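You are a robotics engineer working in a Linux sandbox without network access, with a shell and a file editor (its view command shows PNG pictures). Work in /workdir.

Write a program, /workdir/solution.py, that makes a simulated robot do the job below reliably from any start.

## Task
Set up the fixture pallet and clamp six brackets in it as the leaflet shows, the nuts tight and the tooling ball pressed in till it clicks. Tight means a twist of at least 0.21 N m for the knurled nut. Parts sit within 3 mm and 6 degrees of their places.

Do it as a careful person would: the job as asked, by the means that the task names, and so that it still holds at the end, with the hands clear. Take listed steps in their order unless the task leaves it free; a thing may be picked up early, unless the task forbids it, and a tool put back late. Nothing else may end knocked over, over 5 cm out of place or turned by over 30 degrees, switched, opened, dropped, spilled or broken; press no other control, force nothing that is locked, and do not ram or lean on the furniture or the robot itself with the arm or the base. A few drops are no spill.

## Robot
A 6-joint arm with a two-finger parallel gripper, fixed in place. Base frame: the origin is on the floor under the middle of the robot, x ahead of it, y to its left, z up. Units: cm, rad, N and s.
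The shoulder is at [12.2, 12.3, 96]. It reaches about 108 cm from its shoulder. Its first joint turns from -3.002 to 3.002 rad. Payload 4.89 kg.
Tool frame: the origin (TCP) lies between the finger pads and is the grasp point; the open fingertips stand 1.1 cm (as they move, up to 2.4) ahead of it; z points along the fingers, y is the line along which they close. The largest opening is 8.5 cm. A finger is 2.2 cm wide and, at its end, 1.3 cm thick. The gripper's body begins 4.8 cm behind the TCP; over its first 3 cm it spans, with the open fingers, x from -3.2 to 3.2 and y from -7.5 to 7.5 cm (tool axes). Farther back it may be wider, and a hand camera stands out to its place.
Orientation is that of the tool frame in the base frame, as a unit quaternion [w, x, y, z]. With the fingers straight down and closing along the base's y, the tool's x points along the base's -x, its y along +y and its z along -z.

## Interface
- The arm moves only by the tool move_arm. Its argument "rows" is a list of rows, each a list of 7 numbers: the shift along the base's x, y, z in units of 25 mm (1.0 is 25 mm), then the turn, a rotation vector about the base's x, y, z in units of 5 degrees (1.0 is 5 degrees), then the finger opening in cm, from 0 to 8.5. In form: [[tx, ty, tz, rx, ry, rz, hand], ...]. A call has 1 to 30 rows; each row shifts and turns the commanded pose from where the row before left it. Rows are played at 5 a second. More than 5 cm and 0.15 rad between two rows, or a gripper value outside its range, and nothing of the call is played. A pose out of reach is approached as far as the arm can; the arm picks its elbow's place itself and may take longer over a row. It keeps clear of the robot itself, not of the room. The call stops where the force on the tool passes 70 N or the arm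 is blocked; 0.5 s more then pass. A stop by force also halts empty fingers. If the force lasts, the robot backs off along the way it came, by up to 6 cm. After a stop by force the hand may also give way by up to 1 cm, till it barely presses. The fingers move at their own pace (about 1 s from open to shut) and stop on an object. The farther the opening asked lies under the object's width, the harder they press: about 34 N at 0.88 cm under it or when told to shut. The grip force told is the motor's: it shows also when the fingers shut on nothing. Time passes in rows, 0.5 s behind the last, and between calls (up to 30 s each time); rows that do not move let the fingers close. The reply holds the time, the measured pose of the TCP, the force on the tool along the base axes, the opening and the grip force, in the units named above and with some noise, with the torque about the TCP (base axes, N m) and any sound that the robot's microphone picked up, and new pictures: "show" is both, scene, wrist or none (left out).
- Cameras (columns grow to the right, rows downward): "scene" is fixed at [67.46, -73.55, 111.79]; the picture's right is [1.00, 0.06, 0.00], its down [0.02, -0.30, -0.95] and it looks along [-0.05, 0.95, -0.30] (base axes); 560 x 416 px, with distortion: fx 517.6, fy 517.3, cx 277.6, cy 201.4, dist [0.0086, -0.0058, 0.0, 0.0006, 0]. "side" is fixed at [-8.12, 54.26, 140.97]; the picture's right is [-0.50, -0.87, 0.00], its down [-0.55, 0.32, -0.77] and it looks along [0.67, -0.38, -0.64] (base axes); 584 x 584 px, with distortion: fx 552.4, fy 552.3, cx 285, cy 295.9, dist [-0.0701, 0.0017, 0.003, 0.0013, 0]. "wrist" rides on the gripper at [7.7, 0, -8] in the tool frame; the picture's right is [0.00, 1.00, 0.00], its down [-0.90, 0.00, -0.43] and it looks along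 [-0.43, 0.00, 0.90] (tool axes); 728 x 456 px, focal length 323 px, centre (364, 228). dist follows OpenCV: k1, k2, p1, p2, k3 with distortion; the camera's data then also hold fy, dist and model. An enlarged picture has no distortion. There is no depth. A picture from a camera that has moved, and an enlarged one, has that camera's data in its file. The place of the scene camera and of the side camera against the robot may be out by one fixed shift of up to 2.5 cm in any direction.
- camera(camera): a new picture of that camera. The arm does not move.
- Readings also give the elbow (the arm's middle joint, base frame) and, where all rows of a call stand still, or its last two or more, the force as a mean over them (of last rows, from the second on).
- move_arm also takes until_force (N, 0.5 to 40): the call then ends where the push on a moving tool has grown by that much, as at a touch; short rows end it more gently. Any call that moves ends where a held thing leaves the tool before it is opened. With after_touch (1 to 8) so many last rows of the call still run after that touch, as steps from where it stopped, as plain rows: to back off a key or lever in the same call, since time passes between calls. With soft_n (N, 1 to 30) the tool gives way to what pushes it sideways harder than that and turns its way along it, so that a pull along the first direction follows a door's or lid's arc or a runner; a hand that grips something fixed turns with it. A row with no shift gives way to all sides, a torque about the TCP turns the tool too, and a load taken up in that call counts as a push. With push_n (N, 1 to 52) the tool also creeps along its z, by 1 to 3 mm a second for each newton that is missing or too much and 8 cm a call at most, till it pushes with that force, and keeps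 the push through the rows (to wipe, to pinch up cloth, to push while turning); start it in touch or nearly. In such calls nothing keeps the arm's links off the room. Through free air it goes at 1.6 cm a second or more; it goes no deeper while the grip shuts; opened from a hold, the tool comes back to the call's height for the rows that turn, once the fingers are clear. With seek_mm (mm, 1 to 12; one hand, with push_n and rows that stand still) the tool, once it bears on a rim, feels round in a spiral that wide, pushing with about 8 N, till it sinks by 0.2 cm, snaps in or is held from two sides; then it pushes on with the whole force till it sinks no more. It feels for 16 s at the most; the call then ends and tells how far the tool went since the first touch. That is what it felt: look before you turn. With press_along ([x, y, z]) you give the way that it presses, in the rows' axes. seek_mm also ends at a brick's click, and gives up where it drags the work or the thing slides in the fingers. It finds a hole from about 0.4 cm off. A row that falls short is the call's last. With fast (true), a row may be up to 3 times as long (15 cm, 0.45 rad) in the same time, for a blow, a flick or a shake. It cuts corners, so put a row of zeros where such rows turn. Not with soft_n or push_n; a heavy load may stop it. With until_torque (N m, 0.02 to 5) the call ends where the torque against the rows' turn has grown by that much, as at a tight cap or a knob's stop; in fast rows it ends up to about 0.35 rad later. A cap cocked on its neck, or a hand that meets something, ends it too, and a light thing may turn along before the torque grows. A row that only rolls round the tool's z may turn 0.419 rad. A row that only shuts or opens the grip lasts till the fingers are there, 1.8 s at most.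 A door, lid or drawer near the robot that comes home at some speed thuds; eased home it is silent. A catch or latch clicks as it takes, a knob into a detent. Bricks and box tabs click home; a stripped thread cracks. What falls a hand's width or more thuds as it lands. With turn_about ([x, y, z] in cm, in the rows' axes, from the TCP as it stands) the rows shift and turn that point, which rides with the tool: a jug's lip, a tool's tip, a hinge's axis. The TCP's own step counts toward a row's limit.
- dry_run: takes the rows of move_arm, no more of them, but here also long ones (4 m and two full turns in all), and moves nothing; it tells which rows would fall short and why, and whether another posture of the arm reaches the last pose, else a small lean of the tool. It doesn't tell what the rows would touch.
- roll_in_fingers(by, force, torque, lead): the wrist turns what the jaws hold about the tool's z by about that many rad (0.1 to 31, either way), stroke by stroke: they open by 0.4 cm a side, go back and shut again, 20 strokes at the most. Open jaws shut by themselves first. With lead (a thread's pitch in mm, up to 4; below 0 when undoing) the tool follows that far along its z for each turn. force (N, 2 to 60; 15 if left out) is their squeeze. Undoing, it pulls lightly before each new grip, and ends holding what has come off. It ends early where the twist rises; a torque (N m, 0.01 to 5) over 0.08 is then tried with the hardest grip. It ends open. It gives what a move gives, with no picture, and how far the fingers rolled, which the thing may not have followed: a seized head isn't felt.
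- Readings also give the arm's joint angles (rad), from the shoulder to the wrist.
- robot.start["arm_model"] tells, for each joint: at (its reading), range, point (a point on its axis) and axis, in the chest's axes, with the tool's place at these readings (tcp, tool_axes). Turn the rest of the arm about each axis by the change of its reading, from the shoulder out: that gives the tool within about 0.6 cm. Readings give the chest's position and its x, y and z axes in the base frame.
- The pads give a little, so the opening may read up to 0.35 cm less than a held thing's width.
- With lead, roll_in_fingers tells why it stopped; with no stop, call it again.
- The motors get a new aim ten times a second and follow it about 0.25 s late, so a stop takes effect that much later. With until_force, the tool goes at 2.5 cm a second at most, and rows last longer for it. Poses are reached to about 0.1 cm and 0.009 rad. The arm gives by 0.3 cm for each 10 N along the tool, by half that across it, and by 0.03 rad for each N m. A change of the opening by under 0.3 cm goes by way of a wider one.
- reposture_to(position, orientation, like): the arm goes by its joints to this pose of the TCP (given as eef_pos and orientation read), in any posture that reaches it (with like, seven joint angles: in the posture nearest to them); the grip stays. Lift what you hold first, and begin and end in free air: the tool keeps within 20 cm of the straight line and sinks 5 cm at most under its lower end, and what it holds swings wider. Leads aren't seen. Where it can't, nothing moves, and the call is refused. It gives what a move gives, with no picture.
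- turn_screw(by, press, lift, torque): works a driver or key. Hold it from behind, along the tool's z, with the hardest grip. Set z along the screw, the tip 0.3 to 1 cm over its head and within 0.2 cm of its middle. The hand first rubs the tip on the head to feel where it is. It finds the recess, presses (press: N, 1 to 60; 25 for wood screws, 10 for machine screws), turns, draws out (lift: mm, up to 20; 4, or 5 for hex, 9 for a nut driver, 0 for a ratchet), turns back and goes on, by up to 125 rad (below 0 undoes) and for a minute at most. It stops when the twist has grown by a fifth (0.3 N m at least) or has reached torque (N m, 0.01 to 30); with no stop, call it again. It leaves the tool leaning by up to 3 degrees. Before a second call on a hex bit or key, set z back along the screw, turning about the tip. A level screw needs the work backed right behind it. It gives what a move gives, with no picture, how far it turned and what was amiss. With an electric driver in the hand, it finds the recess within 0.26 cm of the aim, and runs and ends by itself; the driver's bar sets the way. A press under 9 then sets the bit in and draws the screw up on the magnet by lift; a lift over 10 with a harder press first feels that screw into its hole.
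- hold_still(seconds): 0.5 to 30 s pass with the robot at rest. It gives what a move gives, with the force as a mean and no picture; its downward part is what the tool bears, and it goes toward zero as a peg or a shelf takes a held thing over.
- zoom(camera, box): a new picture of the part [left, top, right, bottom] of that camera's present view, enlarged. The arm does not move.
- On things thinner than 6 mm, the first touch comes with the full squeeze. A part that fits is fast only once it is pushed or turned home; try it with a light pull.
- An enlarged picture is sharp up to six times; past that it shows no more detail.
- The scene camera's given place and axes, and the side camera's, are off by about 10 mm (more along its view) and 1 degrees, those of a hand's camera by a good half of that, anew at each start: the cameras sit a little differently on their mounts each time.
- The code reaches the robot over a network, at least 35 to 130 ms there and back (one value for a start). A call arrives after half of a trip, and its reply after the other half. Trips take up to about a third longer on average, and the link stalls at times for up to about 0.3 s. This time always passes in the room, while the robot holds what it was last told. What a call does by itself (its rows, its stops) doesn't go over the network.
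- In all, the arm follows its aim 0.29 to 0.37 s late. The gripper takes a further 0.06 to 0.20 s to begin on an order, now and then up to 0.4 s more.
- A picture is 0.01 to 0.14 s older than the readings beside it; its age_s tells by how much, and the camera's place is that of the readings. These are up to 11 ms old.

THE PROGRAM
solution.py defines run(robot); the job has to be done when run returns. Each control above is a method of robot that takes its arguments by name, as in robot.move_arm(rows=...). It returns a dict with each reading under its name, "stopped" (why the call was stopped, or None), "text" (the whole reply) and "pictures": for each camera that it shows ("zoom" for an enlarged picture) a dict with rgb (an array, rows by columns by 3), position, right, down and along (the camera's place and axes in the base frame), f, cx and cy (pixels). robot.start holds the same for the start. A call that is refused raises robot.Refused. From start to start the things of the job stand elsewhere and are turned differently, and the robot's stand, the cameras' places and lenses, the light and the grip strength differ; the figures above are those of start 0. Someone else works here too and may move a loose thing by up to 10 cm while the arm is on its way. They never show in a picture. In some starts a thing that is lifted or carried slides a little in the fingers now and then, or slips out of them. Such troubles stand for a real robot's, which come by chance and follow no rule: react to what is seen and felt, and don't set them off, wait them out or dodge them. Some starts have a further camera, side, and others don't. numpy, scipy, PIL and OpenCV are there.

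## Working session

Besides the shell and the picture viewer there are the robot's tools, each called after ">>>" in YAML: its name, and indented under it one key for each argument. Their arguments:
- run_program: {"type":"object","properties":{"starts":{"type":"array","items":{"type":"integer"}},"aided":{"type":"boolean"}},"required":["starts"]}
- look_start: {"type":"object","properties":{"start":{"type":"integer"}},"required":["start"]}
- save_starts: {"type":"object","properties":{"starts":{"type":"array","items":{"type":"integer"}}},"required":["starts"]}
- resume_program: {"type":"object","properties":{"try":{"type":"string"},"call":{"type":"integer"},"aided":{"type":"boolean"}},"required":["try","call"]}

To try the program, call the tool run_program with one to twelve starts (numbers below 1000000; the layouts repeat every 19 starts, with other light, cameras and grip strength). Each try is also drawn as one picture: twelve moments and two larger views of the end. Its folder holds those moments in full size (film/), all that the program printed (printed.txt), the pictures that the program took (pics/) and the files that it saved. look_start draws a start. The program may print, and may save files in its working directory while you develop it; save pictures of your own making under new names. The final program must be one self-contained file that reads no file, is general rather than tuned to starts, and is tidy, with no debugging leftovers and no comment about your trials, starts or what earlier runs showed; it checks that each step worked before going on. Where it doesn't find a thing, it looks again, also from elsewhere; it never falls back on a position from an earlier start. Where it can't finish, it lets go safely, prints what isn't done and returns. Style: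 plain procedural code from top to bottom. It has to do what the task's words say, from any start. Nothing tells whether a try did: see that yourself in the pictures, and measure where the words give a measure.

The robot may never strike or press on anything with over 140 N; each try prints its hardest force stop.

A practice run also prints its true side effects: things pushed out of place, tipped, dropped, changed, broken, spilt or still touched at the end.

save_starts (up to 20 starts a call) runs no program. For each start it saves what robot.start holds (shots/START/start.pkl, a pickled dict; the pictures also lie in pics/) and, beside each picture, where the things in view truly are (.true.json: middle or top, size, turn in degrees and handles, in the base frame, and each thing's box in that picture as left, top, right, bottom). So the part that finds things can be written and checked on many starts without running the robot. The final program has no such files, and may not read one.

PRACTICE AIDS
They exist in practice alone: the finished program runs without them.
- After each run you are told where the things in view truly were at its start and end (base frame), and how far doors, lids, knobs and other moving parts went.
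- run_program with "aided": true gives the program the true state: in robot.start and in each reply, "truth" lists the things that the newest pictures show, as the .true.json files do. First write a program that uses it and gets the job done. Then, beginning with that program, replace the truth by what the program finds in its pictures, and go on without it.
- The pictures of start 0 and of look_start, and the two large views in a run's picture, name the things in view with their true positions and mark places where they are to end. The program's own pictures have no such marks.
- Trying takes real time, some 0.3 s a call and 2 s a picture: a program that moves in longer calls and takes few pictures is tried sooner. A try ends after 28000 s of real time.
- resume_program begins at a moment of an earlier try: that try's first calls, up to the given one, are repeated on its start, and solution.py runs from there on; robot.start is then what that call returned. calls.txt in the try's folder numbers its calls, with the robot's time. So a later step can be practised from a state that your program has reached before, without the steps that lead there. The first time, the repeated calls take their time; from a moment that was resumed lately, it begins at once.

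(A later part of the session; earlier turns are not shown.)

```bash
cd /workdir; cat src/e_pallet* src/f_survey*
```

```text
# ---------------------------------------------------------------- colours

def balance(picture):
    """The gains that give the green bench in a picture its usual colour and brightness."""
    rgb = cv2.blur(picture, (5, 5)).reshape(-1, 3)[::7].astype(float)
    greenness = 1 - (rgb[:, 0] + rgb[:, 2] + 16) / (2 * rgb[:, 1] + 16)
    bench = rgb[(greenness > 0.09) & (greenness < 0.25) & (rgb[:, 1] > 70) & (rgb[:, 1] >= rgb.max(1))]
    return np.array([128, 157, 136]) / np.median(bench, 0) if len(bench) > 500 else np.ones(3)


def colours(view):
    """Masks of the picture's colours."""
    if "colours" not in view:
        gains = balance(view["rgb"]) if view["gains"] is None else view["gains"]
        rgb = cv2.GaussianBlur((view["rgb"] * gains).astype(np.float32), (0, 0), 0.7)
        red, green, blue = (rgb[..., k] + 8 for k in range(3))
        masks = {"green": (green > 1.08 * red) & (green > 1.04 * blue) & (green > 0.55 * (red + blue)) & (green > 65),
                 "blue": (red < np.where(blue > 145, 0.9, 0.66) * blue) & (green < 1.02 * blue) & (blue > 75),
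                 "red": (green < np.where(red > 200, 0.8, 0.62) * red) & (green - blue < 0.3 * (red - green)) & (red > 35),
                 "orange": (blue < 0.52 * red) & (green - blue >= 0.2 * red) & (red > green) & (red > 45)}
        masks["grey"] = ~(masks["green"] | masks["blue"] | masks["red"] | masks["orange"])
        masks["light"] = masks["grey"] & (green > 122)
        masks["dark"] = masks["grey"] & (green < 140)
        even = cv2.morphologyEx(green, cv2.MORPH_GRADIENT, disc(1)) < 0.11 * green
        masks["bare"] = (masks["green"] | masks["blue"]) & even
        masks["shiny"] = ~(masks["bare"] | masks["red"] | masks["orange"])
        view["colours"] = masks
    return view["colours"]


# ---------------------------------------------------------------- finding the pallet and calibrating the camera

def spot_pallet(cell, view):
    """The pallet's pose in a picture taken from high above, or None."""
    eye, scale = view["pose"][:3, 3], 3
    ticks = np.arange(-70 * scale, 70 * scale) / scale
    ground = np.stack([*np.meshgrid(eye[0] + ticks, eye[1] + ticks), np.full((len(ticks),) * 2, BENCH_HEIGHT + 2.2)], -1)
    grey = mask_at(view, colours(view)["grey"], ground).astype(np.uint8)
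    fits = [(0.6, None)]
    for width in (2, 4):
        plates = cv2.morphologyEx(cv2.medianBlur(grey, 7), cv2.MORPH_OPEN, disc(width * scale))
        for contour in cv2.findContours(plates, cv2.RETR_EXTERNAL, cv2.CHAIN_APPROX_SIMPLE)[0]:
            (u, v), sides, angle = cv2.minAreaRect(contour)
            if not (26 < max(sides) / scale < 44 and 10 < min(sides) / scale < 19):
                continue
            middle = ground[int(v), int(u)]
            yaw = np.radians(angle if sides[0] > sides[1] else angle + 90)
            if np.sin(bearing_of(cell, middle) - yaw) < 0:
                yaw += np.pi
            for size in (1.0, (PALLET[3] - PALLET[2]) * scale / min(sides)):
                pose = flat_pose(*(eye + size * (middle - eye)), yaw) @ flat_pose(*-MODELS["pallet"]["middle"])
                pose = search([view], MODELS["pallet"], pose, 4, np.radians(np.arange(-8, 9, 2)), 0.3)[1]
                pose = refine([view], MODELS["pallet"], pose, (2, 2, 3, 0.05), (1.2, 0.8, 0.6, 0.4, 0.3))
                fits.append((agreement(view, MODELS["pallet"], pose, 0.2), pose))
    return best_of(fits)[1]


def find_pallet(cell):
    """Look down where the scene camera shows the orange nests, then all along the space in front of the robot."""
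    scene = make_view(cell, cell["robot"].start["pictures"]["scene"], on_hand=False)
    rows, columns = np.nonzero(cv2.erode(colours(scene)["orange"].astype(np.uint8), disc(1)))
    places = [cell["tool"][:2, 3]] + [62 * np.array([np.cos(a), np.sin(a)]) for a in (0.4, 0.0, 0.8, -0.4, 1.2, -0.8)]
    if len(rows) > 30:
        places.insert(0, np.median(on_plane(scene, np.stack([columns, rows], 1), BENCH_HEIGHT + 1.2), 0)[:2])
    for place in places:
        place = place * np.clip(np.hypot(*place) - 8, 48, 66) / np.hypot(*place)
        move(cell, [looking_at((*place, BENCH_HEIGHT), 52, bearing_of(cell, place), -CAMERA_PITCH)], OPEN, rest=1)
        view = wide_view(cell)
        pose = spot_pallet(cell, view)
        if pose is not None:
            cell["gains"] = balance(view["rgb"])
            return pose
    return None


def calibrate(cell, pallet):
    """Fit the pallet's pose and the hand camera's true mount to pictures from several sides; True if they agree."""
    model, views, marks, gaps = MODELS["pallet"], [], [], []
    corners = np.array(rectangle(-10, 10, -4, 6, 0) + [(x, 0, STUD_TOP) for x in STUDS])
    for x, distance, heading, lean, radius in ((0, 36, 0, -0.6, 12), (0, 30, 0, 0.35, 11), (4.8, 22, 1.3, 0, 9),
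                                               (4.8, 19, 0, 0, 7), (-1, 22, -1.4, 0, 9)):
        point = apply(pallet, (x, 1.2, 2))
        move(cell, [looking_at(point, distance, yaw_of(pallet) + np.pi / 2 + heading, lean)], rest=2)
        view = close_view(cell, point, radius)
        pose = search([view], model, pallet, 2.5, np.radians([-2, -1, 0, 1, 2]), 0.2)[1]
        pose = refine([view], model, pose, (1, 1, 2, 0.02, 0.02, 0.02), (0.8, 0.6, 0.4, 0.3, 0.2, 0.1))
        gaps.append(cell["tool"][:3, 3] - view["tool"][:3, 3])
        if agreement(view, model, pose, 0.08) > 0.55:
            views.append(view)
            marks.append(project(view, apply(pose, corners)))
    if len(views) < 4:
        return False

    def scene_of(values):
        mount = cell["mount"] @ make_pose(values[4:7], values[7:])
        return [(dict(view, pose=view["tool"] @ mount), shifted(pallet, values[:4])) for view in views]

    def misses(values):
        return np.concatenate([(project(view, apply(pose, corners)) - mark).ravel()
                               for (view, pose), mark in zip(scene_of(values), marks)])

    rough = least_squares(misses, np.zeros(10), loss="soft_l1").x
    values = rough + fit_edges(model, lambda v: scene_of(rough + v), [1, 1, 1, 0.05, 1, 1, 1, 0.03, 0.03, 0.03],
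                               (0.25, 0.15, 0.1, 0.07, 0.07))
    if np.median([agreement(view, model, pose, 0.08) for view, pose in scene_of(values)]) < 0.65:
        return False
    cell["pallet"] = flat_pose(*np.mean(gaps, 0)) @ shifted(pallet, values[:4])
    cell["offset"] = cell["offset"] + np.mean(gaps, 0)
    cell["mount"] = cell["mount"] @ make_pose(values[4:7], values[7:])
    cell["bench"] = cell["pallet"][2, 3] + PALLET[4]
    return True


# ---------------------------------------------------------------- the map of the bench

GRID, GRID_CORNER, GRID_SHAPE = 0.4, (-68, -22), (190, 320)


def bench_grid(cell, height):
    """Points at a height above the bench, in rows and columns along the pallet's axes."""
    y, x = GRID * np.indices(GRID_SHAPE)
    return apply(cell["pallet"], np.stack([x, y, np.full(GRID_SHAPE, height)], -1) + (*GRID_CORNER, PALLET[4]))


def grid_index(cell, points):
    """The columns and rows of the grid under some points."""
    return np.rint((apply(inverse(cell["pallet"]), points)[..., :2] - GRID_CORNER) / GRID).astype(np.int32)


def grid_values(cell, grid, points):
    """The values of a map, or of a stack of maps, under some points."""
    columns, rows = np.moveaxis(grid_index(cell, points), -1, 0)
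    return grid[..., rows.clip(0, GRID_SHAPE[0] - 1), columns.clip(0, GRID_SHAPE[1] - 1)]


def colour_share(views, points, names):
    """For each point, the share of the pictures showing it that have one of these colours there."""
    votes = seen = 0.0
    for view in views:
        clear = view["clear"]
        votes = votes + mask_at(view, clear & np.any([colours(view)[name] for name in names], 0), points)
        seen = seen + mask_at(view, clear, points)
    return (votes / np.maximum(seen, 1)).astype(np.float32)


def bench_area(cell, views):
    """The cells of the grid that lie on the green bench, whatever stands on them."""
    green = (colour_share(views, bench_grid(cell, 0), ["green"]) > 0.6).astype(np.uint8)
    green = cv2.morphologyEx(green, cv2.MORPH_OPEN, disc(5))
    area = np.zeros_like(green)
    if green.any():
        cv2.fillConvexPoly(area, cv2.convexHull(cv2.findNonZero(green)), 1)
    return area


def open_bench(cell):
    """The cells of the bench that the hand can get at: within reach, and neither under nor behind anything tall."""
    foot, axis = bench_grid(cell, 0), cell["arm"]["shoulder"]
    tall = cv2.morphologyEx((cell["others"] > 9).astype(np.uint8), cv2.MORPH_OPEN, disc(4))
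    screened = np.any([grid_values(cell, tall, axis + share * (foot - axis)) for share in np.linspace(0.6, 1, 20)], 0)
    return cell["area"] * (~screened & (np.hypot(*np.moveaxis(foot - axis, -1, 0)[:2]) < 115))


def known_things(cell, but=None):
    """The kinds and poses of the pallet, the parts on it and the loose parts, save one."""
    loose = [(part["kind"], part["pose"]) for part in cell["loose"] if part is not but]
    return [("pallet", cell["pallet"])] + cell["placed"] + loose


def pieces_of(things):
    return [apply(pose, corners) for kind, pose in things for corners in MODELS[kind]["pieces"]]


def known_heights(cell, but=None):
    """How high the known things stand on each cell, without a part and without the stud that it may hang on."""
    heights = np.zeros(GRID_SHAPE, np.float32)
    for corners in sorted(pieces_of(known_things(cell, but)), key=lambda corners: corners[:, 2].max()):
        top = corners[:, 2].max()
        if but is None or span(corners.mean(0), but["pose"][:3, 3]) > 0.6 or top < but["pose"][2, 3] + 0.3:
            cv2.fillConvexPoly(heights, cv2.convexHull(grid_index(cell, corners)), top - cell["bench"])
    return heights


def without(cell, heights, kind, pose):
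    """A map of heights with a part taken out of it, and with what the part lies on cut down to below it."""
    floor, footprint = underside(kind, pose) - cell["bench"], np.zeros(GRID_SHAPE, np.uint8)
    for corners in pieces_of([(kind, pose)]):
        cv2.fillConvexPoly(footprint, cv2.convexHull(grid_index(cell, corners)), 1)
    footprint = cv2.dilate(footprint, disc(2 if floor < 0.6 else 12))
    return np.where(footprint, np.minimum(heights, np.float32(max(0.0, floor - 0.6))), heights)


def other_heights(cell, views):
    """How high anything else may stand on each cell: space is free where bare bench or a lower part shows through."""
    things, area = known_things(cell), cell["area"]
    filled = np.maximum.accumulate(area.any(1)[:, None] | (area > 0), 0)
    heights, levels = np.zeros(GRID_SHAPE, np.float32), (0.2, 0.7, 1.3, 2, 3, 4, 5.5, 7, 9, 12, 16, 22)
    for level, above in zip(levels, levels[1:]):
        points = bench_grid(cell, level)
        lower = [corners for corners in pieces_of(things) if corners[:, 2].max() < cell["bench"] + level]
        for view in views:
            through = (colours(view)["bare"] | silhouette(view, lower, 4)) & view["clear"]
            filled[filled] = ~mask_at(view, through, points[filled])
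        heights[filled] = above
    for kind, pose in things:
        heights = without(cell, heights, kind, pose)
    if "fixtures" in cell:    # only low things come to lie in new places
        heights = np.minimum(heights, np.maximum(cell["others"], 5.5))
    return cv2.morphologyEx(heights, cv2.MORPH_OPEN, np.ones((2, 2), np.uint8))


def blue_heights(cell, views):
    """The blue things, which look as bare as the bench: the tray's rim and the blue sample."""
    blue = (colour_share(views, bench_grid(cell, 1.2), ["blue"]) > 0.4) & (cv2.erode(cell["area"], disc(3)) > 0)
    blue, heights = cv2.erode(blue.astype(np.uint8), disc(1)), np.zeros(GRID_SHAPE, np.float32)
    for contour in cv2.findContours(blue, cv2.RETR_EXTERNAL, cv2.CHAIN_APPROX_SIMPLE)[0]:
        hull = cv2.convexHull(contour)
        if cv2.contourArea(hull) * GRID ** 2 > 100:
            cv2.polylines(heights, [hull], True, 2.0, 2)
        elif cv2.contourArea(hull) * GRID ** 2 > 3:
            cv2.polylines(heights, [hull], True, 3.8, 5)
    return heights


# ---------------------------------------------------------------- finding the loose parts

COUNT = {"nest": 3, "nut": 3, "strap": 3, "bracket": 6, "holder": 1, "washer": 3, "ball": 1}    # the easiest to see first
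COLOUR = {"nest": "orange", "bracket": "light", "strap": "dark", "washer": "grey", "nut": "red", "ball": "shiny",
          "holder": "grey"}
SURE, LIKELY, POSSIBLE = 0.7, 0.55, 0.33    # likenesses in the pictures of the whole bench
PLAIN_TO_SEE = {"nest": 0.65, "bracket": 0.55, "strap": 0.6, "washer": 0.66, "nut": 0.52, "ball": 0.6,
                "holder": 0.6}    # likenesses from close by
FLOORS = {"washer": (1.7, 0.8, 0.0)}    # above the bench: on a peg, on the pegs' plate, on the bench


def new_part(kind, pose, moves=0, sure=False):
    """A loose part, with how often it has been moved and whether it has just been seen from all round."""
    return {"kind": kind, "pose": pose, "moves": moves, "sure": sure}


def forget(cell, part):
    cell["loose"] = [other for other in cell["loose"] if other is not part]


def still_needed(cell):
    return {kind: count - sum(kind == other for other, _ in cell["placed"]) for kind, count in COUNT.items()}


def lacking(cell, kind):
    return max(0, COUNT[kind] - sum(other == kind for other, _ in known_things(cell)))


def body_points(model):
    """Points well inside a model's outline."""
    points = np.vstack([edge[0] for edge in model["edges"]])
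    return model["middle"] + 0.7 * (points[::len(points) // 60 + 1] - model["middle"])


def best_views(views, model, pose, count):
    """The pictures that show a part whole and largest."""
    points = apply(pose, model["middle"] + 1.6 * (body_points(model) - model["middle"]))
    shown = [mask_at(view, view["clear"], points).mean() for view in views]
    order = sorted(range(len(views)), key=lambda k: -shown[k] ** 3 * pixels_per_cm(views[k], pose))
    return [views[k] for k in order[:count] if shown[k] > max(0.5, 0.85 * max(shown))]


def likeness(views, kind, pose, slack):
    """From 0 to 1: how well the pictures show this part at this pose, by its edges and its colour."""
    model = MODELS[kind]
    points = apply(pose, body_points(model))
    tinted = np.mean([colour_share([view], points, [COLOUR[kind]]).mean() for view in views])
    return np.mean([agreement(view, model, pose, slack) for view in views]) * min(1.0, tinted / 0.6)


def fit_near(views, kind, place):
    """The upright part of a kind that suits the pictures best near a place: (likeness, pose)."""
    model = MODELS[kind]
    pose = flat_pose(*(place - model["middle"]))
    chosen = best_views(views, model, pose, 3 if kind in ROUND else 2)
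    if not chosen:
        return 0.0, pose
    turns = np.radians(np.arange(0, 180, 6 if kind == "nest" else 9))
    score, pose = search(chosen, model, pose, *((1.6, [0], 0.12) if kind in ROUND else (3.0, turns, 0.3)))
    if score < 0.22:
        return 0.0, pose
    chosen = best_views(views, model, pose, 3) or chosen
    pose = refine(chosen, model, pose, (0.5, 0.5, 0.3, 1e-4 if kind in ROUND else 0.1), (0.5, 0.3, 0.2))
    return likeness(chosen, kind, pose, 0.12), pose


def find_parts(cell, views):
    """What looks like an upright part of a kind that is lacking: (likeness, kind, pose), the likeliest first."""
    foot = bench_grid(cell, 0)
    room = cell["open"] * (known_heights(cell) == 0)
    things = room * (colour_share(views, foot, ["green", "blue"]) < 0.3)
    bulky = cv2.morphologyEx(things, cv2.MORPH_OPEN, disc(int(4.5 / GRID)), borderValue=0)
    room = cv2.erode(room, disc(1))
    prior = room * (1 - cv2.dilate(bulky, disc(3))) * (1.3 - cv2.GaussianBlur(things.astype(np.float32), (0, 0), 2 / GRID))
    parts = []
    for kind in COUNT:
        found, size = [], np.array(SIZE[kind][:2])
        for floor in FLOORS.get(kind, (0.0,)):
            points = bench_grid(cell, floor + MODELS[kind]["middle"][2])
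            share = cv2.GaussianBlur(colour_share(views, points, [COLOUR[kind]]), (0, 0), 0.25 * size.min() / GRID)
            merit = (share > (0.7 if kind in ROUND else 0.55)) * share * (prior + room * (kind in ("nest", "nut")))
            while merit.max() > 0 and sum(score > SURE for score, _ in found) < lacking(cell, kind):
                place = points.reshape(-1, 3)[merit.argmax()]
                merit[np.hypot(*np.moveaxis(points - place, -1, 0)[:2]) < (1.5 if kind in ROUND else 2.6)] = 0
                score, pose = fit_near(views, kind, place)
                pose = raised(pose, max(0.0, cell["bench"] - pose[2, 3]))
                rivals = [item for item in found if span(pose[:3, 3], item[1][:3, 3]) < 0.8 * size.min()]
                if score > max([POSSIBLE] + [item[0] for item in rivals]):
                    found = [item for item in found if all(item is not rival for rival in rivals)] + [(score, pose)]
                if score > LIKELY:
                    covered = (np.abs(apply(inverse(pose), foot)[..., :2]) < size / 2 + 0.5).all(-1)
                    merit[covered] = prior[covered] = 0
        parts += [(score, kind, pose) for score, pose in found]
    return sorted(parts, key=lambda item: -item[0])


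def with_ends_told(view, pose):
    """A bracket's pose, turned end for end if the picture shows its side and the bores there the other way round."""
    other, sight = pose @ flat_pose(0, 0, 0, np.pi), unit(view["pose"][:3, 3] - pose[:3, 3])
    gain = agreement(view, MODELS["bores"], other, 0.06) - agreement(view, MODELS["bores"], pose, 0.06)
    return other if gain > 0.1 and abs(sight @ pose[:3, 0]) > 0.25 else pose


def look_closely(cell, kind, pose):
    """Measure a loose part from just above it; gives its pose, or None if it is not there."""
    model, fits, level = MODELS[kind], [], abs(pose[2, 2]) > 0.99
    view = close_view(cell, middle_of(kind, pose), max(SIZE[kind]) / 2 + 1.4)
    turns = [0] if kind in ROUND and level else np.radians(np.arange(-12, 13, 3))
    for number, start in enumerate([pose, turned_over(kind, pose)] if kind in ("strap", "nut") and level else [pose]):
        for _, fit in peaks([view], model, start, 1.2, turns, 0.08, 3):
            fit = refine([view], model, fit, (0.3, 0.3, 0.1, 0.05 if len(turns) > 1 else 1e-4), (0.3, 0.2, 0.1, 0.06))
            chamfers = agreement(view, MODELS["chamfers"], fit, 0.06) if kind == "strap" else 0.0
            fits.append((likeness([view], kind, fit, 0.05) + 0.4 * chamfers - 0.04 * number, fit))
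    pose = best_of(fits)[1]
    if likeness([view], kind, pose, 0.05) < PLAIN_TO_SEE[kind] - 0.12 * (not upright(pose)):
        return None
    if underside(kind, pose) < cell["bench"] + 0.15:
        pose = raised(pose, cell["bench"] - underside(kind, pose))
        pose = refine([view], model, pose, (0.3, 0.3, 1e-4, 1e-4), (0.1, 0.06))
    return with_ends_told(view, pose) if kind == "bracket" else pose


def survey(cell):
    """Look over the whole bench, each time from other places, map it and note the parts found; gives the pictures."""
    views, rounds = [], ((0, 0, 38, 0), (7, 5, 33, 0.7), (-6, -4, 33, -0.7), (3, 9, 42, 0.3))
    dx, dy, distance, turn = rounds[cell["surveys"] % 4]
    for x, y, lean in ((-42, 5, -0.35), (-15, 5, -0.35), (10, 5, -0.35), (30, 5, -0.35),
                       (30, 27, 0.05), (8, 27, 0.05), (-16, 27, 0.05), (-42, 27, 0.05)):
        pose = viewpoint(cell, apply(cell["pallet"], (x + dx, y + dy, PALLET[4])), distance, lean + 0.02 * dy * (y > 10))
        if views:
            move(cell, [pose], 0, rest=2)
        else:
            travel(cell, pose, 0)
        views.append(wide_view(cell))
    cell["surveys"] += 1
    cell["area"] = bench_area(cell, views)
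    cell["others"], cell["blue"] = other_heights(cell, views), blue_heights(cell, views)
    cell["open"] = open_bench(cell)
    for score, kind, pose in find_parts(cell, views):
        if not lacking(cell, kind) or any(span(part["pose"][:3, 3], pose[:3, 3]) < 2 for part in cell["loose"]):
            continue
        if score < SURE:
            stopped = travel(cell, viewpoint(cell, middle_of(kind, pose), 22, 0, turn))
            pose = None if stopped else look_closely(cell, kind, pose)
        if pose is not None:
            cell["loose"].append(new_part(kind, pose))
    cell["others"] = other_heights(cell, views)
    rims = cv2.dilate(cell["blue"] + 1 - cell["area"], disc(3))
    cell.setdefault("fixtures", (cell["others"] + rims > 0).astype(np.uint8))
    return views


# ---------------------------------------------------------------- finding a part that has fallen or been moved

def focus_on(cell, view, kind):
    """The view with only those edges left that have the kind's colour and belong to nothing known or bulky."""
    things, masks = known_things(cell), colours(view)
    scale = view["f"] / (view["pose"][2, 3] - cell["bench"])
    strange = ~(masks["green"] | masks["blue"] | silhouette(view, pieces_of(things), 3))
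    depth = cv2.distanceTransform(cv2.medianBlur(strange.astype(np.uint8), 5), cv2.DIST_L2, 5)
    limit = max(4.2, 0.5 * sorted(SIZE[kind])[1] + 1.8) * scale
    slight = cv2.distanceTransform((depth < limit).astype(np.uint8), cv2.DIST_L2, 5) > limit + 4
    focus = cv2.dilate(masks[COLOUR[kind]].astype(np.uint8), disc(3)) * (view["clear"] & slight)
    for other, pose in things:
        for pixel in seen_edges(view, MODELS[other], pose)[1]:
            cv2.circle(focus, pixel.round().astype(int).tolist(), int(0.14 * pixels_per_cm(view, pose)) + 1, 0, -1)
    return dict(view, focus=focus.astype(np.float32))


def look_round(cell, place, distance, radius):
    """Pictures of a place from three sides."""
    views, by_leaflet = [], apply(inverse(cell["pallet"]), place)[1] > 14
    for turn, lean in ((0.0, -0.1 if by_leaflet else -CAMERA_PITCH), (-1.0, 0.15), (1.0, 0.15)):
        travel(cell, viewpoint(cell, place, distance, lean, turn), OPEN)
        views.append(close_view(cell, place, radius))
    return views


def attitudes(kind):
    """Ways in which a part may lean, about 15 degrees apart."""
    for tilt in np.radians(np.arange(0, 181, 15)):
        count = 1 if kind in ROUND else max(1, 2 * round(6 * np.sin(tilt)))
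        for spin in np.arange(count) * np.pi / count:
            yield make_pose(turn=(0, tilt, 0)) @ flat_pose(0, 0, 0, spin)


def guess_poses(cell, views, kind, place, radius):
    """Rough poses of a part near a place: flat on the bench on each of its sides, or the likeliest ways to lean."""
    model, flat, leaning = MODELS[kind], [], []
    step, turns = 0.055 * np.sqrt(np.prod(sorted(SIZE[kind])[1:])), np.arange(24) * np.pi / 12
    for side, _ in SIDES[kind]:
        pose = resting_pose(kind, flat_pose(*(place - model["middle"])), side, cell["bench"])
        ways = turns if side[2] ** 2 < 1 else [0] if kind in ROUND else turns / 2
        flat += [fit for _, fit in peaks(views, model, pose, radius, ways, step, 3)]
    step = 0.06 * max(SIZE[kind]) if radius > 5 else step
    for lying in attitudes(kind):
        pose = search(views[:1], model, flat_pose(*place) @ lying @ flat_pose(*-model["middle"]), radius, turns, step)[1]
        shifts = np.arange(-5, 5, step / 2)[:, None] * unit(middle_of(kind, pose) - views[0]["pose"][:3, 3])
        shifts = shifts[underside(kind, pose) + shifts[:, 2] > cell["bench"] - 0.5]
        if len(shifts):
            scores = sum(slide_scores(view, model, pose, shifts, step) * len(seen_edges(view, model, pose)[0]) ** 0.5
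                         for view in views)
            leaning.append((scores.max(), flat_pose(*shifts[scores.argmax()]) @ pose))
    return flat + [pose for _, pose in sorted(leaning, key=lambda item: -item[0])[:16]]


def fit_any_way_up(cell, views, kind, place, radius):
    """The part of a kind, lying any way up within radius of a place, that suits the pictures best: (likeness, pose)."""
    model, size = MODELS[kind], max(SIZE[kind])
    sharp = [focus_on(cell, view, kind) for view in views]
    heights = cv2.dilate(np.maximum(known_heights(cell), 2.0), disc(3))

    def fitted(pose):
        pose = refine(views, model, pose, (0.6, 0.6, 0.6, 0.2, 0.2, 0.2), size * np.array([0.1, 0.07, 0.05, 0.03, 0.02]))
        support = grid_values(cell, heights, apply(pose, POINTS[kind])).max()
        score = likeness(sharp, kind, pose, 0.07)
        if kind == "bracket":
            ends = [pose, pose @ flat_pose(0, 0, 0, np.pi)]
            bores = max(np.mean([agreement(view, MODELS["bores"], end, 0.07) for view in views]) for end in ends)
            score *= 1 + 0.5 * max(0.0, bores - 0.4)
        if kind == "washer":    # seen edge on, it has too few edges to be told from other things
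            score *= min(1.0, 0.65 + 0.7 * abs(pose[2, 2]))
        return score * (-0.5 < underside(kind, pose) - cell["bench"] < support + 0.5), pose

    best = best_of([fitted(pose) for pose in guess_poses(cell, sharp, kind, place, radius)])
    for _ in range(3):
        if not 0.1 < best[0] < 0.75:
            break
        middle, steps = flat_pose(*model["middle"]), np.vstack([np.eye(3), -np.eye(3)])
        nudges = [make_pose(shift=0.17 * size * step) for step in steps] + [make_pose(turn=0.3 * step) for step in steps]
        nudges += [make_pose(turn=np.pi * step) for step in steps[:2]]
        better = best_of([fitted(best[1] @ middle @ nudge @ inverse(middle)) for nudge in nudges])
        if better[0] < best[0] + 0.01:
            break
        best = better
    return best


def hunt(cell, kind, place):
    """Look round a place for a part, first from afar and then from close by, and note it; True if one is there."""
    place = np.array([place[0], place[1], cell["bench"] + 3])
    score, pose = fit_any_way_up(cell, look_round(cell, place, 31, 14), kind, place, 12)
    if score > 0.2 and grid_values(cell, cv2.dilate(cell["open"], disc(3)), pose[:3, 3]):
        place = middle_of(kind, pose)
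        score, pose = fit_any_way_up(cell, look_round(cell, place, 24, max(SIZE[kind]) / 2 + 2.5), kind, place, 2)
    if score < (0.6 if grid_values(cell, cv2.dilate(cell["fixtures"], disc(1)), middle_of(kind, pose)) else 0.46):
        return False
    if kind == "washer" and pose[2, 2] < 0:
        pose = turned_over(kind, pose)
    if pose[2, 2] > 0.998:
        pose = resting_pose(kind, pose, -UP, pose[2, 3])
    pose = raised(pose, max(0.0, cell["bench"] - underside(kind, pose)))
    cell["loose"] = [part for part in cell["loose"] if span(part["pose"][:3, 3], pose[:3, 3]) > 1.5]
    cell["loose"].append(new_part(kind, pose, sure=score > 0.55))
    return True


def stray_map(cell, views, kind):
    """How likely a lost part is to lie on each cell: where something small and new shows, or on the pallet."""
    points = bench_grid(cell, 0.8)
    things = (colour_share(views, points, ["shiny", "red", "orange"]) > 0.6).astype(np.uint8)
    small = cv2.morphologyEx(things, cv2.MORPH_TOPHAT, disc(int((0.5 * min(SIZE[kind][:2]) + 2) / GRID)))
    unknown = cv2.dilate(cell["open"], disc(2)) * (cv2.dilate(known_heights(cell), disc(2)) == 0)
    merit = small * unknown * (0.3 + colour_share(views, points, [COLOUR[kind]])) * (1.15 - cell["fixtures"])
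    merit = cv2.GaussianBlur(merit.astype(np.float32), (0, 0), 0.8 / GRID)
    for x in (-8, 8):
        column, row = grid_index(cell, apply(cell["pallet"], (x, 1, 0)))
        merit[row, column] = 0.5
    return merit


def search_bench(cell, kind):
    """Look anew for the loose parts of a kind: survey the bench, then look closer at the likeliest places."""
    cell["loose"] = [part for part in cell["loose"] if part["kind"] != kind]
    views, points = survey(cell), bench_grid(cell, 0)
    for _ in range(3):
        if lacking(cell, kind):
            visits = sum(np.linalg.norm(points - place, axis=2) < 9 for other, place in cell["hunts"] if other == kind)
            cell["hunts"].append((kind, points.reshape(-1, 3)[(stray_map(cell, views, kind) * 0.3 ** visits).argmax()]))
            hunt(cell, *cell["hunts"][-1])
```

```bash
cd /workdir; cat t32.py; echo ------; cat rolls.py; echo -----; cat dev_log.py; echo ----; cat evs.sh; echo; cat build.sh; python3 rolls.py 022 2>&1 | head -60
```

```text
from dev import *
s=load('runs/022_start61/h0286_bracket.pkl'); cell=s['cell']; pose=s['result'][1]; kind='bracket'
pose=raised(pose,max(0,cell['bench']-underside(kind,pose))); part=new_part(kind,pose); cell['loose'].append(part)
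target=[t for k,t in targets(cell) if k=='bracket'][0]; maps=obstacle_maps(cell,part)
print(span(pose[:3,3],cell['arm']['shoulder']))
R=[]
for g in grasp_options(cell,part):
    t=g['tool']; ok=reachable(cell,t,.6) and reachable(cell,raised(t,3),.3); rs=resting_side(kind,g['held'])
    op=min(OPEN,g['width']+.7); pts=np.vstack([apply(t,hand_points(gap)) for gap in (op,g['width'])]+[forearm_points(cell,t)]); above=pts[:,2]-cell['bench']
    R.append((clash(cell,maps,t,(op,g['width'])),'w%.1f lean %.0f hd %.0f ok %d %s rest %s min %.2f'%(g['width'],np.degrees(np.arcsin(-t[2,0])),inP(cell,t)[3]+180,ok,np.array(posture(cell,t)),rs and rs[0],above.min()),(grid_values(cell,maps[0],pts)-above).max(1).clip(0).round(1)))
for r in sorted(R,key=lambda r:r[0])[:14]: print('%.1f'%r[0],*r[1:])
print([r[0].round() for r in R if r[1].startswith('w3')])
cv2.imwrite('m.png',np.hstack([heat(m,5)[150:750,:600] for m in (maps[0][4],maps[0][6])]))
------
import glob,re,sys
for f in sorted(glob.glob('runs/%s_start*/log.txt'%sys.argv[1])):
    out=f[9:-8]+':'
    for l in open(f):
        if 'ROLL' in l:
            z=re.search(r'eef_pos: \[.*?, .*?, (.*?)\]',l)[1]; r=float(re.search(r'rolled: ([\d.]+)',l)[1]); n=re.search(r'strokes: (\d+)',l)[1]
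            st='T' if 'rose to the torque' in l else ('S'+re.search(r'about ([\d.]+)',l)[1] if 'slip' in l else '?' if 'stopped' in l else '')
            out+=' %s/%.0f%s'%(z[1:],r,st)
        if 'seat nut' in l: out+=' |'
    print(out)
-----

# ======== development logging (not part of the final program)
import gzip,pickle,builtins,time as _time,traceback
LOG=open('log.txt','w'); np.set_printoptions(precision=2,suppress=True,linewidth=170)
G={'n':0,'pic':0,'t':0,'view':None,'surveys':0,'t0':_time.time(),'truth':None,'quiet':0}
def log(*a): builtins.print('%4d'%G['n'],*a,file=LOG,flush=True)
def deg(d): return None if d is None else np.r_[d[:3],np.degrees(d[3:])]
class Count:
    def __init__(s,r): s.r=r; s.start=r.start; s.Refused=r.Refused
    def __getattr__(s,k):
        def f(**kw):
            G['n']+=1; r=getattr(s.r,k)(**kw)
            if r.get('truth'): G['truth']=r['truth']
            st=r.get('stopped'); h=[l for l in r['text'].split('\n') if l.startswith('heard')]
            if k=='roll_in_fingers': log('     ROLL',[l for l in r['text'].split('\n') if l.split(':')[0] in('eef_pos','fingers rolled','strokes','stopped','heard','wrist_force')])
            elif (st and 'changed by as much' not in st) or h: log('     !!',k,st and st[:70],h,r.get('eef_pos'),r.get('finger_gap'),r.get('wrist_force'))
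            return r
        return f
def slim(v): return {k:v[k] for k in ('f','pose','centre','tool','gains')}|{'png':cv2.imencode('.jpg',v['rgb'],[cv2.IMWRITE_JPEG_QUALITY,96,cv2.IMWRITE_JPEG_SAMPLING_FACTOR,cv2.IMWRITE_JPEG_SAMPLING_FACTOR_444])[1],'gap':v.get('gap')}|({'focus':v['focus']>0} if 'focus' in v else {})
def bare(cell): return {k:v for k,v in cell.items() if k not in('robot','reply','lens')}
def dump(o,f):
    with gzip.open(f,'wb',3) as h: pickle.dump(o,h)
def overlay(view,model,pose):
    im=np.ascontiguousarray(view['rgb'][...,::-1]).copy()
    if pose is not None:
        for p in seen_edges(view,model,pose)[1]: cv2.circle(im,tuple((p*16).astype(int)),14,(255,0,255),-1,cv2.LINE_AA,4)
    return im
def shot(model,pose,name,odd=False):
    cv2.imwrite('%s%04d_%s.jpg'%('d' if odd else 'z',G['n'],name),cv2.resize(overlay(G['view'],model,pose),None,fx=1 if odd else .6,fy=1 if odd else .6,interpolation=cv2.INTER_AREA),[1,85])
    if odd: dump((slim(G['view']),pose),'d%04d_%s.pkl'%(G['n'],name))
def wrapped(name):
    def deco(f):
        old=globals()[name]; globals()[name]=lambda *a,**k: f(old,*a,**k)
    return deco
def inP(cell,pose):
    q=inverse(cell['pallet'])@pose; t=np.degrees(np.arccos(np.clip(q[2,2],-1,1)))
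    return '[%.1f %.1f %.1f y%.0f%s]'%(*q[:3,3],np.degrees(yaw_of(q)),' t%.0f'%t if t>1 else '')
@wrapped('make_view')
def _(old,cell,*a,**k): v=old(cell,*a,**k); v['gap']=cell['gap']; G['view']=v; G['cell']=cell; return v
@wrapped('calibrate')
def _(old,cell,p): r=old(cell,p); log('calibrate',r,r and cell['pallet'][:3,3],r and np.degrees(yaw_of(cell['pallet']))); return r
@wrapped('find_parts')
def _(old,cell,views):
    G['surveys']+=1; dump(dict(cell=bare(cell),views=[slim(v) for v in views]),'survey%d.pkl'%G['surveys'])
    t=_time.time(); r=old(cell,views); log('SURVEY %.0fs'%(_time.time()-t))
    for k in COUNT:
        if lacking(cell,k): log('   ',k,' '.join('%.2f@%s'%(s,inP(cell,p)) for s,kk,p in r if kk==k))
    return r
@wrapped('survey')
def _(old,cell):
    r=old(cell); log('   lacking',[k for k in COUNT if lacking(cell,k)], 'NOTE' if any(lacking(cell,k) for k in COUNT) else ''); return r
@wrapped('fit_any_way_up')
def _(old,cell,views,kind,place,radius):
    t=_time.time(); r=old(cell,views,kind,place,radius)
    dump(dict(cell=bare(cell),views=[slim(v) for v in views],kind=kind,place=place,radius=radius,result=r),'h%04d_%s.pkl'%(G['n'],kind))
    cv2.imwrite('h%04d_%s.jpg'%(G['n'],kind),np.hstack([overlay(v,MODELS[kind],r[1]) for v in views]),[1,80])
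    log('   HUNT',kind,'r',radius,'%.2f'%r[0],inP(cell,r[1]),'%.0fs'%(_time.time()-t)); return r
@wrapped('close_on')
def _(old,cell,g):
    if g['cost']>.5: log('   grasp cost %.2f fit %d w %.1f open %.1f lean %.0f posture %s'%(g['cost'],g['fit'],g['width'],g['opening'],np.degrees(np.arcsin(-g['tool'][2,0])),np.array(posture(cell,g['tool']))))
    G['in_close']=g; r=old(cell,g); G['in_close']=None
    if not r: log('   NOTE close_on failed')
    return r
@wrapped('move')
def _(old,cell,*a,**k):
    gap=cell['gap']; f=cell['reply']['grip_force']; r=old(cell,*a,**k); g=G.get('in_close')
    if g and r: log('     NOTE descent stop',deg(difference(cell['tool'],g['tool'])),cell['reply']['wrist_force'],cell['reply']['wrist_torque'],'gap',cell['gap'])
    if g and a[1:]==(0,) and not -.4<cell['gap']-g['width']<.3: log('     NOTE closed to',cell['gap'])
    if f>8 and gap>.5 and cell['opening']==0 and abs(cell['gap']-gap)>.3: log('     gap change',gap,cell['gap'],'at',inP(cell,cell['tool']))
    return r
@wrapped('look_closely')
def _(old,cell,kind,pose):
    r=old(cell,kind,pose); shot(MODELS[kind],pose if r is None else r,kind+'_look',r is None or not upright(r) or likeness([G['view']],kind,r,.05)<.7)
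    log('   look',kind,'NOT THERE %s %.2f'%(inP(cell,pose),G['best']) if r is None else '%s %.2f moved %s'%(inP(cell,r),likeness([G['view']],kind,r,.05),deg(difference(r,pose))[[0,1,2,5]]), [round(agreement(G['view'],MODELS['bores'],r@flat_pose(0,0,0,t),.06),2) for t in (0,np.pi)] if kind=='bracket' and r is not None else '', 'NOTE flipped' if r is not None and r[2,2]*pose[2,2]<-.9 else ''); return r
@wrapped('best_of')
def _(old,a): r=old(a); G['best']=r[0]; return r
@wrapped('measure_held')
def _(old,cell):
    grasp=cell['grasp']; kind=grasp['kind']; h=grasp['held']; r=old(cell)
    if r:
        p=cell['tool']@grasp['held']; d=deg(difference(grasp['held'],h)); a=agreement(G['view'],MODELS[kind],p,.04); shot(MODELS[kind],p,kind+'_held',a<.6 or np.abs(d[:3]).max()>.25)
        log('   held %.2f'%a,d,'SLID' if np.abs(d[:3]).max()>.25 or np.abs(d[3:]).max()>5 else '','NOTE poor' if a<.5 else '')
    else: log('   held GONE gap',cell['gap'])
    return r
@wrapped('lower')
def _(old,cell,target,height,force):
    grasp=cell['grasp']; a=deg(difference(cell['tool']@grasp['held'],target)); r=old(cell,target,height,force); log('   lower',force,bool(r),'from',a[:2],'to',deg(difference(cell['tool']@grasp['held'],target)),cell['reply']['wrist_force']); return r
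@wrapped('measure_seat')
def _(old,cell,kind,target):
    r=old(cell,kind,target); p=target if r is None else r; shot(MODELS[kind],p,kind+'_seat',r is None or not seated(r,target)); log('   seat',kind,None if r is None else deg(difference(r,target)),'%.2f'%likeness([G['view']],kind,p,.05),'' if r is not None and (seated(r,target) or kind=='nut') else 'NOTE'); return r
@wrapped('choose_spot')
def _(old,cell,target):
    t=_time.time(); r=old(cell,target); log('   set_down at',inP(cell,r[1]),'lean %.0f'%np.degrees(np.arcsin(-(r[0]@inverse(cell['grasp']['held']))[2,0])),'%.0fs'%(_time.time()-t)); return r
for _n in ('pick','insert','tighten','press_home'):
    @wrapped(_n)
    def _(old,cell,*a,_n=_n):
        r=old(cell,*a)
        if not r: log('  ',_n,'-> False gap',cell['gap'])
        return r
@wrapped('fit_part')
def _(old,cell,part,target):
    log('==',part['kind'],inP(cell,part['pose']),'to',inP(cell,target),'sim %.0f real %.0f'%(cell['reply']['time_s'],_time.time()-G['t0'])); return old(cell,part,target)
@wrapped('run')
def _(old,robot):
    try: old(Count(robot))
    except Exception: log(traceback.format_exc()); raise
    log('END real %.0f'%(_time.time()-G['t0']),{k:v for k,v in still_needed(G['cell']).items() if v})
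----
#!/bin/bash
# evs.sh run start [max lines]: terse events
./ev.sh $1 200 | sed -n "/start$2 /,/####/p" | grep -v 'pick -> False\|insert -> False\|####\|close_on failed\|heard: thud' | sed 's/ <[a-z]*>//; s/NOTE //; s/descent stop \(\[[^]]*\]\).*/STOP \1/' | awk '{k=$2 $3; if(k==p && $2!="HUNT"){c++; next} if(c) print "   (+" c " more)"; c=0; p=k; print}' | cut -c1-${4:-90} | head -${3:-40}

#!/bin/bash
# usage: build.sh [extra dev file]
cd /workdir; cat src/*.py $@ > solution.py; python3 -m py_compile solution.py && echo built
start50: 4.98/18 4.67/15T | 4.72/19 4.54/16 4.37/12 4.21/14 4.17/3S0.26 | 4.11/15 3.76/16 3.57/13 3.53/11T | 4.67/19 4.36/16 4.13/11T |
start51: 4.69/19 4.34/15T | 4.68/19 4.38/15T | 4.67/19 4.58/15T |
start52: 4.71/19 4.33/15T | 4.67/19 4.37/15T | 4.65/19 4.35/15T |
start53: 4.66/19 4.41/15T | 4.83/19 4.49/15T | 4.72/19 4.37/15T |
start54: 4.74/19 4.62/15T | 4.69/19 4.41/15T | 4.59/19 4.46/15T |
start55: 4.61/19 4.5/16 4.58/0T | 4.73/19 4.44/15T | 4.85/19 4.62/15T |
start56: 4.68/19 4.36/15T | 4.74/19 4.56/15T | 4.67/19 4.37/15T |
start57: 4.38/19 4.14/15T | 4.55/19 4.35/15T | 4.69/19 4.37/15T |
start58: 4.61/19 4.38/15T | 4.65/19 4.37/15T | 4.74/19 4.36/15T |
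start59: 4.59/19 4.38/15T | 4.64/19 4.34/15T | 4.64/19 4.44/15T |
start60: 4.76/19 4.7/15T | 4.7/19 4.39/15T | 4.69/19 4.39/15T |
start61:
```

```bash
cd /workdir; grep -n -A22 '== nut' runs/022_start50/log.txt | cut -c1-330 | head -70; ls runs/022_start50 | grep -v '^z' | head -30; python3 rolls.py 020; python3 rolls.py 021
```

```text
143: 473 == nut [21.6 15.5 -2.2 y45] to [-9.6 0.0 5.6 y90] sim 771 real 1155
144- 476    look nut [21.5 15.5 -2.2 y45] 0.76 moved [-0.06  0.02  0.   -0.  ]  
145- 486    held 0.73 [-0.01  0.06  0.31 -0.24 -0.07  0.01] SLID 
146- 488    lower 8 True from [-0.05 -0.03] to [-0.04  0.02  0.59  0.2   0.37 -0.2 ] [0.0, -0.2, 0.0]
147- 489      ROLL ['eef_pos: [37.32, 34.61, 84.98]', 'wrist_force: [0.6, -0.3, 0.5]', 'fingers rolled: 18.5', 'strokes: 7']
148- 490      ROLL ['eef_pos: [37.3, 34.57, 84.67]', 'wrist_force: [0.3, -0.2, 0.0]', 'fingers rolled: 15.184', 'strokes: 7', 'stopped: the twist at the wrist rose to the torque asked for']
149- 493    seat nut [ 0.02  0.02 -0.04  0.    0.   -0.  ] 0.70 
150: 493 == nut [-2.3 25.2 -2.2 y45] to [-0.0 0.0 5.6 y90] sim 934 real 1358
151- 496    look nut [-2.4 25.2 -2.2 y45] 0.75 moved [-0.05 -0.03  0.   -0.  ]  
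152- 510    held 0.72 [-0.07  0.06  0.08 -0.19  0.51  0.03]  
153- 513    lower 8 True from [-0.04  0.05] to [-0.03  0.04  0.6  -0.13  0.04  0.2 ] [0.2, 0.5, 1.5]
154- 514      ROLL ['eef_pos: [44.07, 27.77, 84.72]', 'wrist_force: [0.5, -0.1, 0.6]', 'fingers rolled: 18.85', 'strokes: 7']
155- 515      ROLL ['eef_pos: [44.05, 27.79, 84.54]', 'wrist_force: [-0.2, 0.3, -0.1]', 'fingers rolled: 15.708', 'strokes: 6']
156- 516      ROLL ['eef_pos: [44.06, 27.78, 84.37]', 'wrist_force: [0.3, 1.0, -0.2]', 'fingers rolled: 11.729', 'strokes: 6']
157- 517      ROLL ['eef_pos: [44.01, 27.79, 84.21]', 'wrist_force: [0.3, 0.3, 0.4]', 'fingers rolled: 13.648', 'strokes: 8']
158- 518      ROLL ['eef_pos: [44.06, 27.79, 84.17]', 'wrist_force: [0.1, -0.2, -0.4]', 'fingers rolled: 3.037', 'strokes: 4', 'stopped: it turns too hard, or the strokes slip, at about 0.26 N m']
159- 518    tighten -> False gap 4.46
160- 521    seat nut [-0.02  0.05  0.03  0.    0.   -0.  ] 0.74 
161- 527      ROLL ['eef_pos: [44.03, 27.83, 84.11]', 'wrist_force: [-0.1, -0.4, -0.1]', 'fingers rolled: 14.905', 'strokes: 8']
162- 528      ROLL ['eef_pos: [44.06, 27.79, 83.76]', 'wrist_force: [-0.7, 0.0, -0.3]', 'fingers rolled: 16.406', 'strokes: 7']
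163- 529      ROLL ['eef_pos: [44.08, 27.85, 83.57]', 'wrist_force: [-0.2, -0.2, -0.1]', 'fingers rolled: 12.566', 'strokes: 7']
164- 530      ROLL ['eef_pos: [44.05, 27.83, 83.53]', 'wrist_force: [0.0, -0.5, 0.9]', 'fingers rolled: 10.594', 'strokes: 7', 'stopped: the twist at the wrist rose to the torque asked for']
165- 533    seat nut [-0.02 -0.01 -0.03  0.    0.   -0.  ] 0.71 
166: 533 == nut [32.9 25.9 -2.2 y45] to [9.6 0.0 5.6 y90] sim 1576 real 2104
167- 536    look nut [32.8 25.9 -2.2 y45] 0.74 moved [-0.07  0.02  0.   -0.  ]  
168- 546    held 0.73 [-0.01  0.04  0.04  0.03  0.74 -0.08]  
169- 549    lower 8 True from [ 0.06 -0.04] to [ 0.03  0.05  0.6   0.32 -0.18  0.08] [-0.2, 1.2, -0.4]
170- 550      ROLL ['eef_pos: [50.83, 21.01, 84.67]', 'wrist_force: [0.6, 0.2, 0.2]', 'fingers rolled: 19.024', 'strokes: 7']
171- 551      ROLL ['eef_pos: [50.82, 21.0, 84.36]', 'wrist_force: [0.8, 0.0, -0.2]', 'fingers rolled: 15.708', 'strokes: 6']
172- 552      ROLL ['eef_pos: [50.87, 20.98, 84.13]', 'wrist_force: [0.4, -0.4, -0.4]', 'fingers rolled: 10.612', 'strokes: 8', 'stopped: the twist at the wrist rose to the torque asked for']
173- 555    seat nut [-0.04  0.02  0.03  0.    0.   -0.  ] 0.69 
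174- 555 == ball [36.4 -0.3 -2.2 y45] to [4.8 6.0 0.3 y90] sim 1814 real 2454
175- 558    look ball [36.3 -0.2 -2.2 y45] 0.84 moved [-0.    0.02 -0.    0.  ]  
176- 569    held 0.73 [-0.01 -0.02  0.02 -0.02 -0.08 -0.04]  
177- 573    lower 8 True from [-0.05  0.  ] to [-0.02  0.04  0.37  0.08  0.04  0.1 ] [1.8, 0.2, -2.5]
178- 574      !! move_arm stopped in row 14: the force on the tool changed by as much as was ask ['heard: snap'] [51.72, 28.66, 80.23] 1.6 [0.1, -1.0, 0.8]
179- 578    seat ball [-0.02 -0.   -0.06  0.    0.   -0.  ] 0.79 
180- 579 END real 2508 {'holder': 1}
calls.txt
d0273_bracket_look.jpg
d0273_bracket_look.pkl
d0352_strap_held.jpg
d0352_strap_held.pkl
d0391_strap_held.jpg
d0391_strap_held.pkl
d0486_nut_held.jpg
d0486_nut_held.pkl
film
film.png
h0283_bracket.jpg
h0283_bracket.pkl
h0293_bracket.jpg
h0293_bracket.pkl
log.txt
pics
printed.txt
solution.py
survey1.pkl
start38: 4.72/19 4.36/15T | 4.5/19 4.27/15T | 4.68/19 4.4/15T |
start39: 4.67/19 4.36/15T | 4.57/19 4.33/15T | 4.67/19 4.42/15T |
start40: 4.63/19 4.37/16 4.39/0T | 4.72/19 4.38/16 4.38/0T | 4.84/19 4.67/15T |
start41: 4.78/19 4.6/15T | 4.69/19 4.45/15T | 4.59/19 4.36/15T |
start42: 4.64/19 4.5/15T | 4.66/19 4.31/15T | 4.54/19 4.29/15T |
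start43: 4.69/18 4.39/15T | 5.04/19 4.93/15T | 4.68/19 4.39/15T |
start44: 4.75/18 4.4/16 4.38/0T | 4.72/19 4.38/15T | 5.1/19 4.85/16 4.89/3T |
start45: 4.64/19 4.38/15T | 4.66/19 4.39/15T | 4.62/19 4.34/16 4.19/9 4.03/10 3.95/10T |
start46: 4.73/19 4.37/15T | 4.63/19 4.34/16 4.36/0T | 4.63/19 4.36/15T |
start47: 4.68/19 4.38/15T | 4.78/19 4.34/15T | 4.67/19 4.34/15T |
start48: 4.7/19 4.43/15T | 4.73/19 4.41/15T | 4.8/19 4.51/15T |
start49: 4.73/19 4.4/15T | 4.68/19 4.35/15T | 4.87/19 4.6/15T |
start0:
start1:
start10:
start11:
start2:
start3:
start4:
start5:
start6:
start7:
start8:
start9:
```

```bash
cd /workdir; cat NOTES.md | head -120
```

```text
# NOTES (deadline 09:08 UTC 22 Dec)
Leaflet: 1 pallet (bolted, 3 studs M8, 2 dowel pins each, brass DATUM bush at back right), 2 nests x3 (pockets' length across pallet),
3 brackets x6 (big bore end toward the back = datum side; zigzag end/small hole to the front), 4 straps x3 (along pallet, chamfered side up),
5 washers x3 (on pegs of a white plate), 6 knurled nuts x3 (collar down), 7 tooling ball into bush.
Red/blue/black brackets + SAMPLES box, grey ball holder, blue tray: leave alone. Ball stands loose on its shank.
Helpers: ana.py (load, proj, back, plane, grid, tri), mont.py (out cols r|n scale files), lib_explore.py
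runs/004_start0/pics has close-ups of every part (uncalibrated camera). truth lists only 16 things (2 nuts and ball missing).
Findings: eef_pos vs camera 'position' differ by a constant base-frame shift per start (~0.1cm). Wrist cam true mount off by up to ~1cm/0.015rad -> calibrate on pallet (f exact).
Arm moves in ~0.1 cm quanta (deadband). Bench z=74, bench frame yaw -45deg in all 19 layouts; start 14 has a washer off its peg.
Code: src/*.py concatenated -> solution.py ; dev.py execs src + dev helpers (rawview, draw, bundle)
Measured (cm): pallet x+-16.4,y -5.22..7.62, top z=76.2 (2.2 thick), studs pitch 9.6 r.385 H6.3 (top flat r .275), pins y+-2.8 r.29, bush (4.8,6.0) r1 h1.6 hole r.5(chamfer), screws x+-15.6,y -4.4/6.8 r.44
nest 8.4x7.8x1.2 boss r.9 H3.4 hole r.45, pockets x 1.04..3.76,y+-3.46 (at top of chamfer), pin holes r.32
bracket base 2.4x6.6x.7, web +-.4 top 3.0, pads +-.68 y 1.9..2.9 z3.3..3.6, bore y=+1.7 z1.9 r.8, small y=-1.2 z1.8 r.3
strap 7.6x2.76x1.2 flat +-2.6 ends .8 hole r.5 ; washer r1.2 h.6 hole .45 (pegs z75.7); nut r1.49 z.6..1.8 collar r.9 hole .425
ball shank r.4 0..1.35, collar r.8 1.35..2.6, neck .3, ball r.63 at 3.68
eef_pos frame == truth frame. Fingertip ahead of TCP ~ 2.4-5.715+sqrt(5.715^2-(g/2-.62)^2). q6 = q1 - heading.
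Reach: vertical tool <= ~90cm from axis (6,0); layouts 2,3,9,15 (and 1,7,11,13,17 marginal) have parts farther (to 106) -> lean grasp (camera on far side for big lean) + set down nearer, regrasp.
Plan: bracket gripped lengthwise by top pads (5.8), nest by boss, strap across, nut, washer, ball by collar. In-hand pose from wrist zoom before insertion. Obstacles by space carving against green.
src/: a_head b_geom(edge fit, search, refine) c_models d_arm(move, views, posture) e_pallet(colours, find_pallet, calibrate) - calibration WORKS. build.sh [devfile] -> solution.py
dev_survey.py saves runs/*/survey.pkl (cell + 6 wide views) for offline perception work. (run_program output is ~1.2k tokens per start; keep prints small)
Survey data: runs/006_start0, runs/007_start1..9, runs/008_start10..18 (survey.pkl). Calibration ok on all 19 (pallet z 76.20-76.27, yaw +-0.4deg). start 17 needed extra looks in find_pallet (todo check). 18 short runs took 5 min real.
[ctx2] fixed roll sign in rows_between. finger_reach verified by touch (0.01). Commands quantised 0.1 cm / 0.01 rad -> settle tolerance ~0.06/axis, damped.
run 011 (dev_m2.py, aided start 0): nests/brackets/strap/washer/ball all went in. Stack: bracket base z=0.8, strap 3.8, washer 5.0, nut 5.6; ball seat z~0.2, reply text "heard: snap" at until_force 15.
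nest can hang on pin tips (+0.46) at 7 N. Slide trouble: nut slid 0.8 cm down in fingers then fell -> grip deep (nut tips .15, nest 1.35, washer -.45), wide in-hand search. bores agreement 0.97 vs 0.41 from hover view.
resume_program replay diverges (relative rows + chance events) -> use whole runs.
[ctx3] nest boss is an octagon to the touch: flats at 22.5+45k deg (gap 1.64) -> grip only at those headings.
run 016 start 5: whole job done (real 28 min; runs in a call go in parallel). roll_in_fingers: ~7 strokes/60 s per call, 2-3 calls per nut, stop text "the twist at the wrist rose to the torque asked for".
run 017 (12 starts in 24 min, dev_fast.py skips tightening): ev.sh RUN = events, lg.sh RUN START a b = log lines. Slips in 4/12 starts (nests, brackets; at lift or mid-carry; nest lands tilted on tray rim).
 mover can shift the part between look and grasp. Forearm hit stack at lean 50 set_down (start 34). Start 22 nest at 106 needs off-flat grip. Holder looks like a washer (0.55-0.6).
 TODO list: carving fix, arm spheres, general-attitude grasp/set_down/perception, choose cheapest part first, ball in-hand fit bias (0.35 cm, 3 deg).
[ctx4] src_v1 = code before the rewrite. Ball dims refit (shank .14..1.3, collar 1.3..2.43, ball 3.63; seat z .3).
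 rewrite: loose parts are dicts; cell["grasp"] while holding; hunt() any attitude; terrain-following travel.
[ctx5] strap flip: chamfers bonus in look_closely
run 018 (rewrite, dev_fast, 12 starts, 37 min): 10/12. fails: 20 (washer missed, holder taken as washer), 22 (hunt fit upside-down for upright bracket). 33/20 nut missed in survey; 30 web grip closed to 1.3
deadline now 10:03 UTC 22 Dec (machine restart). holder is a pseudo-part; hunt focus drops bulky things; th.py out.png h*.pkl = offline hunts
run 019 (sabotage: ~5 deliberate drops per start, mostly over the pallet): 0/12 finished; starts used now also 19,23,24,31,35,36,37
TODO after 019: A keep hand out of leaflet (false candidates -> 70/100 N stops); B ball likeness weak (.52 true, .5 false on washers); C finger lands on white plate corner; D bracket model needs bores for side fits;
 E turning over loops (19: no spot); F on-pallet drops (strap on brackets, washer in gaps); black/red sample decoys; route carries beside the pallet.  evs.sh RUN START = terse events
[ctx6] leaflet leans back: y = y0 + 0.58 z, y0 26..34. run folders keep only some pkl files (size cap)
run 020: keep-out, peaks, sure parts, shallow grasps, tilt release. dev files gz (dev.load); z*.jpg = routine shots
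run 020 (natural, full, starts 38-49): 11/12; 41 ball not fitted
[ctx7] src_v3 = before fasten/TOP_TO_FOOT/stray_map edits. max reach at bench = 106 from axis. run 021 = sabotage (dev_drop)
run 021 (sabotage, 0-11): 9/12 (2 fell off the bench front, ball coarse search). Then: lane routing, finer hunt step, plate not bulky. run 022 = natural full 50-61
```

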